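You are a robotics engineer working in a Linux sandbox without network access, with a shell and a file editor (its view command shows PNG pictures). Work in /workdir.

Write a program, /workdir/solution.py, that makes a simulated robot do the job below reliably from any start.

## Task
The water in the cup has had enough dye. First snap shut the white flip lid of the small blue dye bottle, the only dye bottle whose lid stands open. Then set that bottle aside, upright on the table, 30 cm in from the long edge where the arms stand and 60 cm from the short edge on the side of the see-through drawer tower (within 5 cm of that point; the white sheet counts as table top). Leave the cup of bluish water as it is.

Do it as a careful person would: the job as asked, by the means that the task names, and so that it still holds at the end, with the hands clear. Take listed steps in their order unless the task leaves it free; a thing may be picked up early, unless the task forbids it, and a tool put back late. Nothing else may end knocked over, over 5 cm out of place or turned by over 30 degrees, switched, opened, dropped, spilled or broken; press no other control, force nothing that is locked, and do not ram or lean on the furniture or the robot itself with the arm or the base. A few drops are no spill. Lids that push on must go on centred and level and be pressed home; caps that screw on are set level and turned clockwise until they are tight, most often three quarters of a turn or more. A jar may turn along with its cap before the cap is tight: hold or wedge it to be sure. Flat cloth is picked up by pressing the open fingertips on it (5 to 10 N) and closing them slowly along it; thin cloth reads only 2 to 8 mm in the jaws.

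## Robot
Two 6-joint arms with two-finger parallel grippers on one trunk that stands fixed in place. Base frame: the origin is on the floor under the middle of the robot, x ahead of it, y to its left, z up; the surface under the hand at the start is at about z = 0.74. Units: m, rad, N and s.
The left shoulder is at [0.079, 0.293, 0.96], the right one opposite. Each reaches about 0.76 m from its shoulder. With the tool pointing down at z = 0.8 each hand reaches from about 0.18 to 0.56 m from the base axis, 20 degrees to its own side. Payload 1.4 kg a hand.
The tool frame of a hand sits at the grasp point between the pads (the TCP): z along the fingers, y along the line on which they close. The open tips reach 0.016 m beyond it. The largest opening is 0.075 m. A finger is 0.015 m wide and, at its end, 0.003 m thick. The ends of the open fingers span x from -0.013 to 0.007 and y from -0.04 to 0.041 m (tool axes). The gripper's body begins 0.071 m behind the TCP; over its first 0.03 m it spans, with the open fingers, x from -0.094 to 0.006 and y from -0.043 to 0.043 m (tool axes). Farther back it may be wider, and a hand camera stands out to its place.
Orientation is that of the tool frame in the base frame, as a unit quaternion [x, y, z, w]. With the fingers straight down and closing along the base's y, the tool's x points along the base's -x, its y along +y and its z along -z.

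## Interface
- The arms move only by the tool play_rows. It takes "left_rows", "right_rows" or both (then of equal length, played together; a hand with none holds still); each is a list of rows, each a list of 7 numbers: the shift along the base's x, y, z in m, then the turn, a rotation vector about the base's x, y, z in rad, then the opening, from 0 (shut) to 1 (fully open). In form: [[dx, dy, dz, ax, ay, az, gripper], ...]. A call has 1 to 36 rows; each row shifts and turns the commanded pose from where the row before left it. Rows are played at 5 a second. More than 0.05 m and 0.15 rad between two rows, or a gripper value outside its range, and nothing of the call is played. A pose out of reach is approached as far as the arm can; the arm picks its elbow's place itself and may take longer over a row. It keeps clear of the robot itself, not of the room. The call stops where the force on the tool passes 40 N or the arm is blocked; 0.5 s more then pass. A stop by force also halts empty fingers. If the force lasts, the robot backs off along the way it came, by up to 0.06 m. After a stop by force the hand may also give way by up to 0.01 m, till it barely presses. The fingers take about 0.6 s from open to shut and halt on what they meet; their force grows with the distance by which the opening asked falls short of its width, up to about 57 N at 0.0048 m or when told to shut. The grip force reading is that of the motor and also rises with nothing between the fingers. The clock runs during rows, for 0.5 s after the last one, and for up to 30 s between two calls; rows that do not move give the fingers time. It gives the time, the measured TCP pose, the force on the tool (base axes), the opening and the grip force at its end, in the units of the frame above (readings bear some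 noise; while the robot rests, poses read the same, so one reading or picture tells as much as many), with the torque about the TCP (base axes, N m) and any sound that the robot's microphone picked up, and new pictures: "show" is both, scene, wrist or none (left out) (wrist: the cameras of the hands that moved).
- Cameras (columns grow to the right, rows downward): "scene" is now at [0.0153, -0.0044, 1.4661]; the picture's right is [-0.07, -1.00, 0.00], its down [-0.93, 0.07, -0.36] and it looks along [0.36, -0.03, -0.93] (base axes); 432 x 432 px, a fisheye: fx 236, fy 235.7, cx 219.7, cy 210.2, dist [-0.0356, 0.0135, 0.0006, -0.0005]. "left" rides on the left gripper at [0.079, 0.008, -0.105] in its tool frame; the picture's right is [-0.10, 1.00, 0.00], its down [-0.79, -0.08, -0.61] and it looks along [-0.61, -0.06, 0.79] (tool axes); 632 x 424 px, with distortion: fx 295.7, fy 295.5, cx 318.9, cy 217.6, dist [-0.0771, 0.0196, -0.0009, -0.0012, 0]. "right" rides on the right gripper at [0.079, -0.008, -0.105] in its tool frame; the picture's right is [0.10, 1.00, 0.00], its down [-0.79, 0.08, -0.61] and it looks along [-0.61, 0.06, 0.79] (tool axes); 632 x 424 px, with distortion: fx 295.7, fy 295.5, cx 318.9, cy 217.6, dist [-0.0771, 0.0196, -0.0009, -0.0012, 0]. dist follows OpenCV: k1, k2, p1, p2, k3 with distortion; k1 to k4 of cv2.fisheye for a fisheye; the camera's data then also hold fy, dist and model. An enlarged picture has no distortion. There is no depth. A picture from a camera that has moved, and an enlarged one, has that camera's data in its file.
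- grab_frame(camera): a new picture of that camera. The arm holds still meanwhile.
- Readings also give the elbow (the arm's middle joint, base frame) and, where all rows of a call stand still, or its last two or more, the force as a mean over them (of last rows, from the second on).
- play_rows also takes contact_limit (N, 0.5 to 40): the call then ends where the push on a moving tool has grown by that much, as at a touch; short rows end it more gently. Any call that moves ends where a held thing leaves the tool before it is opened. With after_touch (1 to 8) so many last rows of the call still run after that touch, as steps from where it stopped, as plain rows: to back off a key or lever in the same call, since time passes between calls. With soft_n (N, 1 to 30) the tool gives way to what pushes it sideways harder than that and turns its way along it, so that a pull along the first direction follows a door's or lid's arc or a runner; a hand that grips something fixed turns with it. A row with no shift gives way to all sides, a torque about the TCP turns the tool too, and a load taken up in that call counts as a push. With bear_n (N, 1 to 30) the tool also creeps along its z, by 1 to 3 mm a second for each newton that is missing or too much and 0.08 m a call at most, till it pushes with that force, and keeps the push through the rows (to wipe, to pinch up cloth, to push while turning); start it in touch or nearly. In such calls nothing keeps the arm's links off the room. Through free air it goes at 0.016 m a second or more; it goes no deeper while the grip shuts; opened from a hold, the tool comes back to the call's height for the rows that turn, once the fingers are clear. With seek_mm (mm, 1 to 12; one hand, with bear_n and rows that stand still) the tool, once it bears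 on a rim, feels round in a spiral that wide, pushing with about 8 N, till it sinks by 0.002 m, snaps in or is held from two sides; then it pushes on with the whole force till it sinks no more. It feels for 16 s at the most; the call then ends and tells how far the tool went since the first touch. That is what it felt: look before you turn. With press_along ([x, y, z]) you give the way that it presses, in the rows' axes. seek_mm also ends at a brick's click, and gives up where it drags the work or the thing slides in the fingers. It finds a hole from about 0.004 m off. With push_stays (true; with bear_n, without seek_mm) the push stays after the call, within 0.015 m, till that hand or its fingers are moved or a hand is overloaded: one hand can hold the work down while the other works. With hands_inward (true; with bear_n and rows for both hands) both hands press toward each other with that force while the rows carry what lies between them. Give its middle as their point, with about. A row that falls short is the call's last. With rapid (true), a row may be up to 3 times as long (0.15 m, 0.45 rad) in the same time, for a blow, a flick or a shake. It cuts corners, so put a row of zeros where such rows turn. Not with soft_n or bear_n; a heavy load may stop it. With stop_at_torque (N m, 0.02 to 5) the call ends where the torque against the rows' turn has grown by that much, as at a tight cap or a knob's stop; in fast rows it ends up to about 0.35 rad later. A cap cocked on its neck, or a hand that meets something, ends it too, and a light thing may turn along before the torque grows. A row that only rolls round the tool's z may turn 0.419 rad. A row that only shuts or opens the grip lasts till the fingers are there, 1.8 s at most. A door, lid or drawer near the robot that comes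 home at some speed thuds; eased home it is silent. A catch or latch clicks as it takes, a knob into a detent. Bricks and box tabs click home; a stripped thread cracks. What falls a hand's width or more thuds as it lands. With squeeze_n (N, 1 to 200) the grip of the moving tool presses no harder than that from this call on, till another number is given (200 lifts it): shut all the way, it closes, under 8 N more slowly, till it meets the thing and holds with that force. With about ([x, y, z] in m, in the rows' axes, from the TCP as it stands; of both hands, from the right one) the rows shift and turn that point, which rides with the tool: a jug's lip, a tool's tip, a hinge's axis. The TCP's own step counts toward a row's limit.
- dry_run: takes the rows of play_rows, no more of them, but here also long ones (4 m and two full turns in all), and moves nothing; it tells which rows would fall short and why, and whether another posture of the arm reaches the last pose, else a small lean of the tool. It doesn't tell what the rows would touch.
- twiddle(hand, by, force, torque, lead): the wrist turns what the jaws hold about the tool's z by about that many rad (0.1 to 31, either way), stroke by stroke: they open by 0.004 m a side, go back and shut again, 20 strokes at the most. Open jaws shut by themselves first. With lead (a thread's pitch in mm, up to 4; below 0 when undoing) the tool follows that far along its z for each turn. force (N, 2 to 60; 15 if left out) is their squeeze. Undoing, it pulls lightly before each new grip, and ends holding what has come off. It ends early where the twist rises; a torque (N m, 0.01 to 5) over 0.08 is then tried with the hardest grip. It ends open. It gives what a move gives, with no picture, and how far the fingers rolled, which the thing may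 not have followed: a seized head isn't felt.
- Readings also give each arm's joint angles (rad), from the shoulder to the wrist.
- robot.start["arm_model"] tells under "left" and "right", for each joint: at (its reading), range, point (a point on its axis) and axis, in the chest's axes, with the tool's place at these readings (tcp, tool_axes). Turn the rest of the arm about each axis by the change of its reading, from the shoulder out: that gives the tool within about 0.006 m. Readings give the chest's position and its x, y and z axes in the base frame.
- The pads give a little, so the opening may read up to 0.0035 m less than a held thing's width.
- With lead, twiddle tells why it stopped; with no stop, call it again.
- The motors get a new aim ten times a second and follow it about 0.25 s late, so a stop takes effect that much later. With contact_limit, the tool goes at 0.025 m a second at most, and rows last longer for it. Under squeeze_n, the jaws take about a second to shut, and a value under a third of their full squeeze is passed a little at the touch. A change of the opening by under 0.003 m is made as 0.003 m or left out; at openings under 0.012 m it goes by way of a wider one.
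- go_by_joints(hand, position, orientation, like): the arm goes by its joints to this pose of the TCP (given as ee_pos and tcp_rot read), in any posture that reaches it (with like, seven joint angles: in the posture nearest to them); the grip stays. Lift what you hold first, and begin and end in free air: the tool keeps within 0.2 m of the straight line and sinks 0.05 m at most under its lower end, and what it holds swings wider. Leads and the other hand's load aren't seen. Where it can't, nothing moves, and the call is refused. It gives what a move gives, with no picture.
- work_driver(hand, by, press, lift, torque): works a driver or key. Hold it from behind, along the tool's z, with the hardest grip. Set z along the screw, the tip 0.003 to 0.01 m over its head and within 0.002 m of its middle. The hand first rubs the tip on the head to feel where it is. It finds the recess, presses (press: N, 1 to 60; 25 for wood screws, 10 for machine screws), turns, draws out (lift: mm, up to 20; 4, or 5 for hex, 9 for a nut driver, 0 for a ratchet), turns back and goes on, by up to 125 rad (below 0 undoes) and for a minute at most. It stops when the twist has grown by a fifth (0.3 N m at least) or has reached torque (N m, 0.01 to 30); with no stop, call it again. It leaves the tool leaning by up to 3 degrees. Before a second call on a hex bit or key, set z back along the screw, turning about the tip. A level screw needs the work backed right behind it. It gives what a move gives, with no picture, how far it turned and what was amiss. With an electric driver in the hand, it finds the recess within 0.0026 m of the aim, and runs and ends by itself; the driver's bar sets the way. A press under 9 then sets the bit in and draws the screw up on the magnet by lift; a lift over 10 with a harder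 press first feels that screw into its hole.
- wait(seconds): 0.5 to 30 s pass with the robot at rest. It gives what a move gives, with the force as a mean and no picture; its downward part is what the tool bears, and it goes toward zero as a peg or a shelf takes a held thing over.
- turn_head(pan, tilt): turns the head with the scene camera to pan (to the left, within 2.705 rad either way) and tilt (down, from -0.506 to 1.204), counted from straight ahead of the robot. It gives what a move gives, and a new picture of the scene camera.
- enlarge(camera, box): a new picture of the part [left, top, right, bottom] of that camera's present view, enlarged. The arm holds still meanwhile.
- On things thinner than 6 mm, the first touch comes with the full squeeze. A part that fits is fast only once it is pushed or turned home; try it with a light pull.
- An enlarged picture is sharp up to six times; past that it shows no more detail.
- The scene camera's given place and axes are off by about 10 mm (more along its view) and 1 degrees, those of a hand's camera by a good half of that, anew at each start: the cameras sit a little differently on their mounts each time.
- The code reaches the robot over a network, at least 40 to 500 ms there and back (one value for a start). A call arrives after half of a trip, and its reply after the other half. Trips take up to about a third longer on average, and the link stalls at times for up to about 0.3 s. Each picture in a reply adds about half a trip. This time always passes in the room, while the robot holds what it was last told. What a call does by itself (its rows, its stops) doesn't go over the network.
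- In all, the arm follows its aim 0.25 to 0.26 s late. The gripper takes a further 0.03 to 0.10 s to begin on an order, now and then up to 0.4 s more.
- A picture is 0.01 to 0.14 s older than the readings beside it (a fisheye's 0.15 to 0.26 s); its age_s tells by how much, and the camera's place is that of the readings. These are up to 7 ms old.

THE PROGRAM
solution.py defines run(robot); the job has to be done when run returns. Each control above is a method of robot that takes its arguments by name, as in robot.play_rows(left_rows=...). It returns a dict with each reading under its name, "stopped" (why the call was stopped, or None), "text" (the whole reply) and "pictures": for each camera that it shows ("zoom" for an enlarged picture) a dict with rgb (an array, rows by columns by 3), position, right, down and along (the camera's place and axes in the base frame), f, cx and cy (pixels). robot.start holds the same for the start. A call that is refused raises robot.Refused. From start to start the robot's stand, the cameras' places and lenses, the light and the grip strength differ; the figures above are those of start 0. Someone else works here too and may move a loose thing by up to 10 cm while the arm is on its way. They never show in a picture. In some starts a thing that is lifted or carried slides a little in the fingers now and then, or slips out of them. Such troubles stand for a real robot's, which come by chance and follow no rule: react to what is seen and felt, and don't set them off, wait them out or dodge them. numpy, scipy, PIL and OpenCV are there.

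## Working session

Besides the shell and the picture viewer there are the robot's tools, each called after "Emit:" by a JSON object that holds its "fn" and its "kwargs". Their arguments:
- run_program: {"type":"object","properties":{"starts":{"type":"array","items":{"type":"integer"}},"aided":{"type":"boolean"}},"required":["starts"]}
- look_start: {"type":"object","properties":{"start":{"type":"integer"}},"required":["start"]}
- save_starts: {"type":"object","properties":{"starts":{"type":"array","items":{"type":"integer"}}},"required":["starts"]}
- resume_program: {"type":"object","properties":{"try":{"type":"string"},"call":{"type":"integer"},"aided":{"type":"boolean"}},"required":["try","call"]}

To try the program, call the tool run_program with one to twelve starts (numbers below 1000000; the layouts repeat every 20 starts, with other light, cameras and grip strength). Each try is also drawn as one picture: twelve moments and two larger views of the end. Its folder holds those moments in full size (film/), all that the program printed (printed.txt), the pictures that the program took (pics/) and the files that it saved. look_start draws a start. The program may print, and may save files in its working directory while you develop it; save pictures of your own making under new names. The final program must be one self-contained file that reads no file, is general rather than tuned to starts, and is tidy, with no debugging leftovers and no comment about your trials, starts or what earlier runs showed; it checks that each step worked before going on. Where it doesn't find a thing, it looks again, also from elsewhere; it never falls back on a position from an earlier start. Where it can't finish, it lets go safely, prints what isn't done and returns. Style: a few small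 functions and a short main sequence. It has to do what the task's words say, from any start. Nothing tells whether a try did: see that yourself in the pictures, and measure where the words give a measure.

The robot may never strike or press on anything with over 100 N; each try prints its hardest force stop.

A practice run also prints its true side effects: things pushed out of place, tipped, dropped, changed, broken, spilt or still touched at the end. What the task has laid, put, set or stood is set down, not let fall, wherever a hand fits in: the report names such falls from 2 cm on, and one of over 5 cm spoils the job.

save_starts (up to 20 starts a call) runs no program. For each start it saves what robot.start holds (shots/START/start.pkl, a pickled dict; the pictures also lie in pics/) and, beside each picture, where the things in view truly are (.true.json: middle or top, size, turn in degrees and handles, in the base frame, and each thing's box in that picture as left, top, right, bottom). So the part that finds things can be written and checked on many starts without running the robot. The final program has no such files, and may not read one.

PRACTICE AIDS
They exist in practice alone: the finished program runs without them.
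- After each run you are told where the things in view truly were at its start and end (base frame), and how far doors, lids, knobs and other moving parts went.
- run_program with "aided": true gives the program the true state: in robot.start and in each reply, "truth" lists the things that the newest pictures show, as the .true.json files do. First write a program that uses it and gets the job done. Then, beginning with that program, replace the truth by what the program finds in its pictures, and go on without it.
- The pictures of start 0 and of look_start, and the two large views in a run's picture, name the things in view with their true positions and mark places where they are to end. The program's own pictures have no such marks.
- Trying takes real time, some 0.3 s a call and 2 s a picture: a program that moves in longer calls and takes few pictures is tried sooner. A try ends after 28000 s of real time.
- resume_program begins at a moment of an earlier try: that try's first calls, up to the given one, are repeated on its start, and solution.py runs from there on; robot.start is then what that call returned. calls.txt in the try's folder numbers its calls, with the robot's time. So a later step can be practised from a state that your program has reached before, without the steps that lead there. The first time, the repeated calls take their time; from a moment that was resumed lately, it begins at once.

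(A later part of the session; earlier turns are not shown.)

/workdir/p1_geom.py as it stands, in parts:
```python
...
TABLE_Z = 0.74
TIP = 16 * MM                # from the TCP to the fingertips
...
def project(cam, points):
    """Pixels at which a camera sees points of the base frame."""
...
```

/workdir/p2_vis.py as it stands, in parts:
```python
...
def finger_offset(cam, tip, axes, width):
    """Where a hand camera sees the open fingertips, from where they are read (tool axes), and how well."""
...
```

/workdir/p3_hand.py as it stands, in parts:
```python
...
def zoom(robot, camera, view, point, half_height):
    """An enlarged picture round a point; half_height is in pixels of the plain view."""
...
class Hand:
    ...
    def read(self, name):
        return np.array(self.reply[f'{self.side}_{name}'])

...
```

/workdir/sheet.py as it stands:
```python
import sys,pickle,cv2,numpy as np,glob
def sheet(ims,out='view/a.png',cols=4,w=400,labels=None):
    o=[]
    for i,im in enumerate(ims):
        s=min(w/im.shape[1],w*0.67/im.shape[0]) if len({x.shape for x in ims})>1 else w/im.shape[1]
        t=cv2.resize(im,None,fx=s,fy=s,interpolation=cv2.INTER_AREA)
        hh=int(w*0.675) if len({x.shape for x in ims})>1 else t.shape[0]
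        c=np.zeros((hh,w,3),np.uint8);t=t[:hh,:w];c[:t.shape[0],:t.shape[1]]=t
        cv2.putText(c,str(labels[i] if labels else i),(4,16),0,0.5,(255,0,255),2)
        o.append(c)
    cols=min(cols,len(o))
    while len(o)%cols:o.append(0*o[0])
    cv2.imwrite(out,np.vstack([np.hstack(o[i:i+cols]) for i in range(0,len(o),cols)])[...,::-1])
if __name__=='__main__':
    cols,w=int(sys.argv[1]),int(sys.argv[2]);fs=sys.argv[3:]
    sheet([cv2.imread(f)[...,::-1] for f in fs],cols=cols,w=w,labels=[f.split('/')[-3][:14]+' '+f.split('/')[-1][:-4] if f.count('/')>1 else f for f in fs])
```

Emit:
{"fn": "run_program", "kwargs": {"starts": [5], "aided": true}}

```text
start 5: the program ran to its end; ended at 154 s after 111 calls; force stops 0; side effects: none; picture: runs/013_start5/film.png
truly, at the start (base frame, m): blue dye lid middle [0.35, 0.049, 0.816], turned to 150.0 degrees (shut 0.0, open 165.0); blue dye bottle middle [0.372, 0.06, 0.775], turned 118.0 degrees; table middle top [0.59, 0.145, 0.74], turned 90.0 degrees; bottle cap middle [0.372, 0.06, 0.805], turned 118.0 degrees; rose scent vial middle [0.352, -0.006, 0.768], turned 115.0 degrees; small measuring spoon middle [0.418, 0.241, 0.745], turned 58.0 degrees; plastic cup middle [0.461, 0.128, 0.764], turned 90.0 degrees; vial cap middle [0.375, -0.3, 0.746], turned 90.0 degrees; poster board middle [0.486, 0.144, 0.74], its own corners [[0.664, -0.135, 0.74], [0.664, 0.423, 0.74], [0.309, 0.424, 0.74], [0.308, -0.134, 0.74]], 100% lying open; big measuring spoon middle [0.495, 0.232, 0.751], turned 12.0 degrees; lamp head middle [0.546, 0.43, 1.025], turned to 0.2 degrees (shut 0.0, open 45.0); red dye lid middle [0.35, 0.505, 0.815], turned to -0.0 degrees (shut 0.0, open 165.0); bottle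 cap middle [0.35, 0.505, 0.805], turned 78.0 degrees; red dye bottle middle [0.35, 0.505, 0.774], turned 78.0 degrees; citric acid tub lid middle [0.352, -0.445, 0.824], turned 100.0 degrees; yellow dye lid middle [0.358, 0.557, 0.815], turned to -0.0 degrees (shut 0.0, open 165.0)
truly, at the end (base frame, m): blue dye lid middle [0.598, -0.01, 0.816], turned to -0.0 degrees (shut 0.0, open 165.0); blue dye bottle middle [0.598, -0.01, 0.775], turned 105.0 degrees; table middle top [0.59, 0.145, 0.74], turned 90.0 degrees; citric acid tub lid middle [0.352, -0.445, 0.824], turned 100.0 degrees; vial cap middle [0.375, -0.3, 0.746], turned 90.0 degrees; citric acid tub middle [0.352, -0.445, 0.784], turned 100.0 degrees; small measuring spoon middle [0.418, 0.241, 0.745], turned 58.0 degrees; baking soda tub lid middle [0.358, -0.555, 0.824], turned 110.0 degrees; red dye bottle middle [0.35, 0.505, 0.774], turned 78.0 degrees; lamp head middle [0.546, 0.43, 1.025], turned to 0.2 degrees (shut 0.0, open 45.0); baking soda tub middle [0.358, -0.555, 0.784], turned 110.0 degrees; plastic cup middle [0.462, 0.123, 0.764], turned 89.0 degrees; yellow dye bottle middle [0.358, 0.557, 0.774], turned 87.0 degrees; big measuring spoon middle [0.495, 0.232, 0.751], turned 12.0 degrees; glass mixing bowl middle [0.515, -0.435, 0.783], turned 90.0 degrees; green dye lid middle [0.35, 0.609, 0.815], turned to -0.0 degrees (shut 0.0, open 165.0)
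truly, parts that move: blue dye lid turns from 0 (shut) to 165 (open) degrees: 150 at the start, -0 to 150.1 on the way, -0 at the end; lamp head turns from 0 (shut) to 45 (open) degrees: 0.2 at the start, 0.2 to 0.2 on the way, 0.2 at the end; red dye lid turns from 0 (shut) to 165 (open) degrees: -0 at the start, -0 to -0 on the way, -0 at the end; yellow dye lid turns from 0 (shut) to 165 (open) degrees: -0 at the start, -0 to -0 on the way, -0 at the end; green dye lid turns from 0 (shut) to 165 (open) degrees: -0 at the start, -0 to -0 on the way, -0 at the end
ht {'heard': 'click'} None
-2 5 [-1.5 -1.9  2.2] [ 0.3961 -0.2563 -4.1801] ('lid', -0.0, ([0.367, 0.061, 0.775], 4, 119.0))
8 right tip [58.6 14.8 22.3] at [364.  68. 814.] [  4.  -1. 200.   4.] 0.65 ('lid', -0.0, ([0.367, 0.061, 0.775], 4, 119.0))
  >> left {'left hand out of reach, approached as far as the arm can': 'row 5 (row 5: joint 4 at its end (1 is at the shoulder); short by 0.026 m and 0.0 rad)'} None
9 right tip [56.6 33.8 18.4] at [366.  73. 814.] [ -0.   0. 187.   4.] 0.64 ('lid', -0.0, ([0.368, 0.063, 0.775], 0, 117.0))
10 right tip [49.5 -1.2 67.1] at [371.  67. 813.] [ -1.   1. 229.   3.] 0.72 ('lid', -0.0, ([0.368, 0.063, 0.775], 0, 117.0))
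settle [-3.2 -1.6  2.6] [-0.  -0.7  0.2] [-0.  -0.7  0.2]
11 right tip [ 20.2 -11.9 -11.4] at [371.  67. 815.] [ -1.   1. 254.   4.] 0.67 ('lid', -0.0, ([0.368, 0.063, 0.775], 0, 117.0))
settle [-3.8 -0.2  3.3] [-0.4 -0.5  0.5] [-0.4 -0.5  0.5]
12 right tip [ -4.7   6.  -52.4] at [368.  65. 817.] [ -0.  -0. 271.   1.] 0.66 ('lid', -0.0, ([0.368, 0.063, 0.775], 0, 117.0))
13 right tip [-11.9   2.1 -49.5] at [368.  66. 816.] [ -1.   1. 231.   3.] 0.63 ('lid', -0.0, ([0.367, 0.064, 0.775], 0, 116.0))
0.0294
settle [-4.4 -4.  -8.2] [-0.7 -1.6 -0.6] [-0.2 -0.5  0.5] [-0.2 -0.5  0.5]
14 right tip [-12.2  -1.4 -49.8] at [369.  67. 837.] [ -2.   2. 214.   2.] 0.68 ('lid', -0.0, ([0.367, 0.064, 0.795], 2, 116.0))
settle [-2.6  2.7  4.6] [-0.8  1.2  0.9] [ 0.1 -1.2  0.5] [ 0.1 -1.2  0.5]
15 right tip [-12.    2.4 -49.9] at [595. -11. 837.] [ -0.   1. 220.   2.] 0.68 ('lid', -0.0, ([0.594, -0.01, 0.796], 1, 106.0))
0 [-0.6  0.8  1.5] [ 1.7 -2.6 -9. ] 20.6 ('lid', -0.0, ([0.595, -0.01, 0.796], 0, 106.0))
1 [-0.6 -0.5  1.4] [ 1.7 -1.9 -8.8] 16.4 ('lid', -0.0, ([0.594, -0.01, 0.792], 1, 106.0))
2 [0.7 0.8 1.9] [ 1.5 -1.5 -9.3] 13.0 ('lid', -0.0, ([0.595, -0.011, 0.789], 0, 106.0))
3 [-0.5 -0.3  0.2] [ 1.8 -1.5 -9. ] 8.6 ('lid', -0.0, ([0.594, -0.011, 0.784], 1, 106.0))
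4 [0.1 1.3 1.3] [  1.3  -2.  -11.2] 6.9 ('lid', -0.0, ([0.595, -0.011, 0.782], 0, 106.0))
5 [0.4 0.4 1.2] [  0.8  -1.3 -10.5] 2.2 ('lid', -0.0, ([0.595, -0.011, 0.778], 0, 106.0))
6 [-2.8 -1.3  1.5] [  0.9  -1.6 -11.1] -1.2 ('lid', -0.0, ([0.596, -0.011, 0.774], 0, 106.0))
7 [-0.8 -0.2  1.8] [ -1.4  -2.2 -15.1] -1.2 ('lid', -0.0, ([0.598, -0.01, 0.774], 0, 106.0))
16 right tip [ 26.9   4.4 -84.6] at [621.  17. 843.] [ -1.  -2. 222.   9.] 0.48 ('lid', -0.0, ([0.598, -0.01, 0.775], 0, 105.0))
17 scene tip  at [582. -14. 806.] [  0.   1. 182. 174.] 0.47
```

```bash
cd /workdir && head -27 runs/013_start5/printed.txt | cut -c1-170; python3 - <<'E'
import pickle,glob
for f in sorted(glob.glob('runs/013_start5/look*.pkl')):
    e=pickle.load(open(f,'rb'))
    print(f[-7:-4],[(t.get('centre'),t.get('yaw'),t.get('tilt')) for t in e['truth'] or [] if t['name'] in('plastic cup','poster board')])
E
python3 sheet.py 5 300 runs/013_start5/fit00[89].png runs/013_start5/fit01*.png
```

```text
calib right [-8.3 -1.5  8.4] 0.44
calib left [-4.   0.2  4.6] 0.68
0 scene tip  at [372.  58. 784.] [ -0.   1. 209. 149.] 0.71 
1 left tip [ 4.2 -1.2 67.1] at [368.  59. 808.] [  4.  -0. 203. 148.] 0.56 ('lid', 150.0, ([0.372, 0.06, 0.775], 0, 118.0))
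settle [-0.5  0.8  4.2] [ 1.1 -0.5  0.4] [ 1.1 -0.5  0.4]
2 left tip [ 5.6  4.9 24.5] at [369.  60. 804.] [ -1.   2. 204. 153.] 0.47 ('lid', 150.0, ([0.372, 0.06, 0.775], 0, 118.0))
settle [ 0.6 -3.3  5.6] [ 0.5 -0.9  0.6] [ 0.5 -0.9  0.6]
3 left tip [ -1.2   1.2 -16.5] at [370.  61. 809.] [ -2.   3. 203. 213.] 0.48 ('lid', 150.0, ([0.372, 0.06, 0.775], 0, 118.0))
4 left tip [ -4.8  -0.  -20.2] at [362.  58. 813.] [  1.  -1. 205. 200.] 0.55 ('lid', 150.0, ([0.367, 0.06, 0.775], 6, 118.0))
5 right tip [78.7 28.7 24.9] at [362.  65. 816.] [  5.  -3. 212. 149.] 0.67 ('lid', 150.0, ([0.367, 0.06, 0.775], 5, 118.0))
settle [-0.6 -4.1  1.8] [-0.9 -0.2 -0.2] [-0.9 -0.2 -0.2]
6 right tip [57.9  2.1 -3.5] at [362.  64. 816.] [  5.  -3. 210. 151.] 0.63 ('lid', 150.0, ([0.367, 0.06, 0.775], 5, 118.0))
settle [-2.1 -2.4  2.2] [-0.5 -0.3  0.2] [-0.5 -0.3  0.2]
7 right tip [48.4 -2.4 -6.6] at [363.  63. 816.] [  5.  -3. 211. 149.] 0.61 ('lid', 150.1, ([0.367, 0.061, 0.775], 5, 118.0))
24 -2 [-0.8  0.  -1. ] [3.0486 1.2993 0.2813] ('lid', 138.7, ([0.367, 0.061, 0.775], 5, 118.0))
20 15 [ 0.1 -0.8 -2.8] [2.9497 2.3636 5.2948] ('lid', 93.4, ([0.367, 0.061, 0.775], 4, 119.0))
10 16 [-1.7 -0.9  2.6] [ 3.5023  0.3805 -2.753 ] ('lid', 67.4, ([0.367, 0.061, 0.775], 4, 119.0))
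0 14 [-2.2 -1.2  1.9] [ 2.6301  0.0324 -4.0019] ('lid', 31.9, ([0.367, 0.061, 0.775], 4, 119.0))
-2 9 [-3.1 -1.6  2.1] [ 1.9472  0.2399 -3.2579] ('lid', 14.1, ([0.367, 0.061, 0.775], 4, 119.0))
-2 7 [-2.4 -2.4  2.4] [ 0.7625  0.1626 -2.2499] ('lid', 14.1, ([0.367, 0.061, 0.775], 4, 119.0))
  >> right {'heard': 'click'} None
-2 5 [-1.5 -1.9  2.2] [ 0.3961 -0.2563 -4.1801] ('lid', -0.0, ([0.367, 0.061, 0.775], 4, 119.0))
8 right tip [58.6 14.8 22.3] at [364.  68. 814.] [  4.  -1. 200.   4.] 0.65 ('lid', -0.0, ([0.367, 0.061, 0.775], 4, 119.0))
  >> left {'left hand out of reach, approached as far as the arm can': 'row 5 (row 5: joint 4 at its end (1 is at the shoulder); short by 0.026 m and 0.0 rad)'} None
9 right tip [56.6 33.8 18.4] at [366.  73. 814.] [ -0.   0. 187.   4.] 0.64 ('lid', -0.0, ([0.368, 0.063, 0.775], 0, 117.0))
10 right tip [49.5 -1.2 67.1] at [371.  67. 813.] [ -1.   1. 229.   3.] 0.72 ('lid', -0.0, ([0.368, 0.063, 0.775], 0, 117.0))
settle [-3.2 -1.6  2.6] [-0.  -0.7  0.2] [-0.  -0.7  0.2]
000 []
001 [([0.461, 0.128, 0.764], 90.0, 1), ([0.486, 0.144, 0.74], None, None)]
002 [([0.461, 0.128, 0.764], 90.0, 1), ([0.486, 0.144, 0.74], None, None)]
003 [([0.461, 0.128, 0.764], 90.0, 1), ([0.486, 0.144, 0.74], None, None)]
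004 [([0.461, 0.123, 0.764], 87.0, 0), ([0.486, 0.144, 0.74], None, None)]
005 [([0.461, 0.123, 0.764], 86.0, 0), ([0.486, 0.144, 0.74], None, None)]
006 [([0.461, 0.123, 0.764], 86.0, 0), ([0.486, 0.144, 0.74], None, None)]
007 [([0.461, 0.123, 0.764], 86.0, 0), ([0.486, 0.144, 0.74], None, None)]
008 [([0.461, 0.123, 0.764], 86.0, 0), ([0.486, 0.144, 0.74], None, None)]
009 [([0.461, 0.123, 0.764], 85.0, 1), ([0.486, 0.144, 0.74], None, None)]
010 [([0.461, 0.123, 0.764], 85.0, 1), ([0.486, 0.144, 0.74], None, None)]
011 [([0.461, 0.123, 0.764], 85.0, 1), ([0.486, 0.144, 0.74], None, None)]
012 [([0.461, 0.123, 0.764], 85.0, 1), ([0.486, 0.144, 0.74], None, None)]
013 [([0.462, 0.123, 0.764], 86.0, 0), ([0.486, 0.144, 0.74], None, None)]
014 [([0.462, 0.123, 0.764], 89.0, 0), ([0.486, 0.144, 0.74], None, None)]
015 [([0.462, 0.123, 0.764], 89.0, 0), ([0.486, 0.144, 0.74], None, None)]
016 [([0.462, 0.123, 0.764], 89.0, 0), ([0.486, 0.144, 0.74], None, None)]
017 []
```

View /workdir/view/a.png

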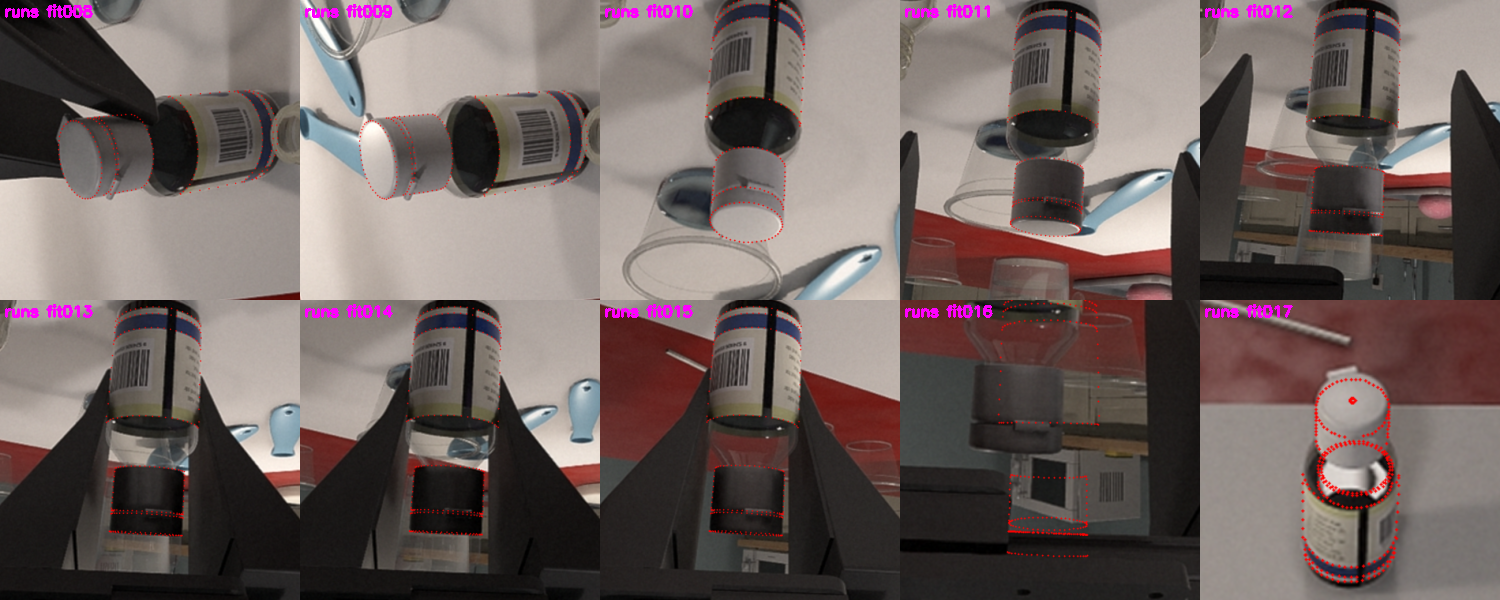

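```bash
cd /workdir && python3 sheet.py 4 400 runs/013_start5/fit00[1-4].png; cp view/a.png view/b.png; python3 - <<'E'
import pickle,cv2,numpy as np,glob
from sheet import sheet
ims=[pickle.load(open(f'runs/013_start5/scene{i}.pkl','rb'))['rgb'] for i in (0,1)]
fs=sorted(glob.glob('runs/013_start5/pics/*zoom.png'))[:2]
ims+=[cv2.imread(f)[...,::-1] for f in fs]
a=np.hstack([cv2.resize(i,None,fx=400/i.shape[0],fy=400/i.shape[0]) for i in ims[:2]]+[np.vstack([cv2.resize(i,(300,200)) for i in ims[2:]])])
cv2.imwrite('view/a.png',a[...,::-1])
E
```

```text
(no output)
```

View /workdir/view/b.png

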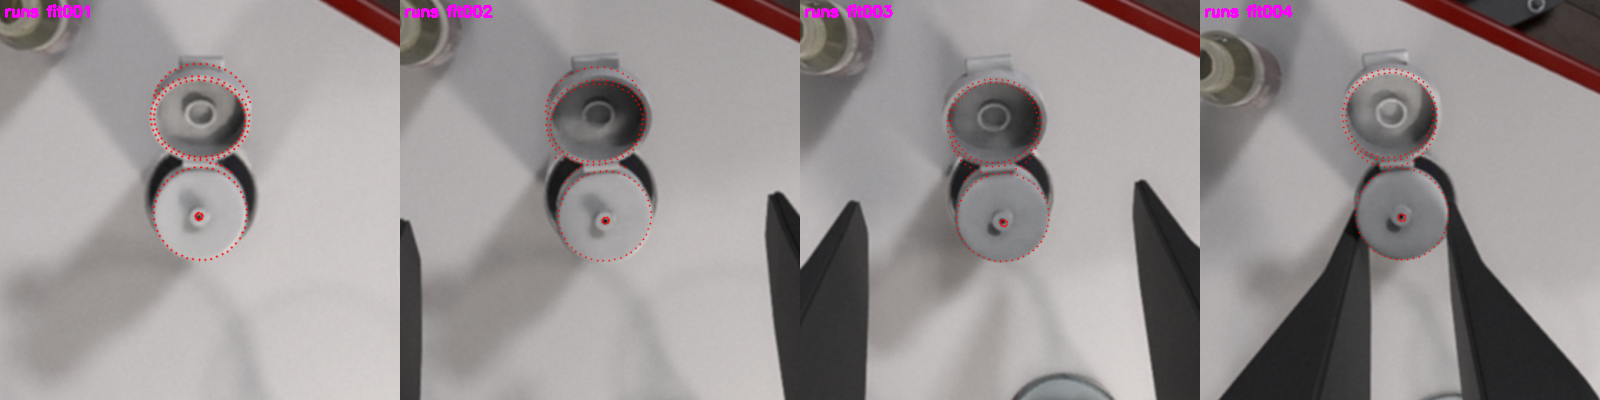

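View /workdir/view/a.png

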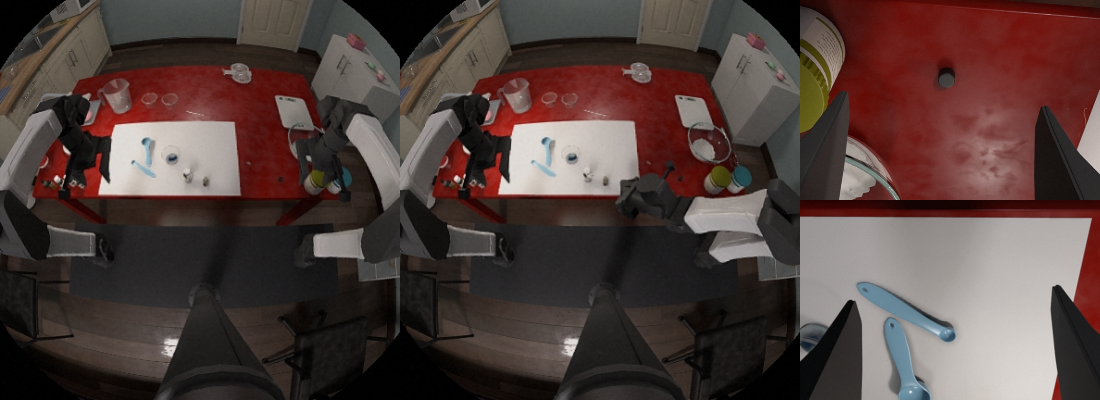

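```bash
cd /workdir && cat > t7.py <<'E'
exec(open('p1_geom.py').read()+open('p2_vis.py').read()+open('dbg.py').read())
for s in (2,5):
  for e in pickle.load(open(f'runs/007_start{s}/log.pkl','rb')):
    if 'tip' in str(e['name']):
        h=e['cam'];T=Rotation.from_quat(e['state'][h+'_tcp_rot']).as_matrix();p=np.array(e['state'][h+'_ee_pos'])
        o,sc=finger_offset(e['pic'],p+T[:,2]*TIP,T,e['state'][h+'_grip_width']);print(s,h,(o*1000).round(1),round(sc,2))
E
python3 t7.py
cat > t8.py <<'E'
exec(open('p1_geom.py').read()+open('p2_vis.py').read()+open('dbg.py').read())
v=pickle.load(open('runs/013_start5/scene1.pkl','rb'))
xs=np.arange(1.05,0.1,-0.003);ys=np.arange(1.0,-0.9,-0.003)
P=np.stack([*np.meshgrid(xs,ys,indexing='ij'),np.full((len(xs),len(ys)),TABLE_Z)],-1)
uv=project(v,P).astype(np.float32)
im=cv2.remap(v['rgb'],uv[...,0],uv[...,1],cv2.INTER_LINEAR)
f=np.log(im.astype(float)+8);red=f[...,0]-(f[...,1]+f[...,2])/2
cv2.imwrite('view/a.png',np.hstack([im[...,::-1],np.dstack([np.clip(red*170,0,255).astype(np.uint8)]*3)]))
E
python3 t8.py
```

```text
2 left [ 0.2 -1.3 -2.3] 0.61
2 left [ 0.4 -1.4 -4.5] 0.58
2 left [-13.8  -2.7  13.4] 0.38
2 right [ 6.2  6.5 -5. ] 0.55
2 right [ 4.6  6.7 -3.2] 0.59
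2 right [ 3.3  6.6 -7.9] 0.43
5 left [-4.7 -0.   4.5] 0.58
5 left [-5.8 -0.   6.2] 0.57
5 left [-11.5  -0.4   8.7] 0.36
5 right [-9.3 -1.3  7.7] 0.62
5 right [-8.2 -1.1  5.2] 0.67
5 right [-14.8  -0.7   9.4] 0.45
```

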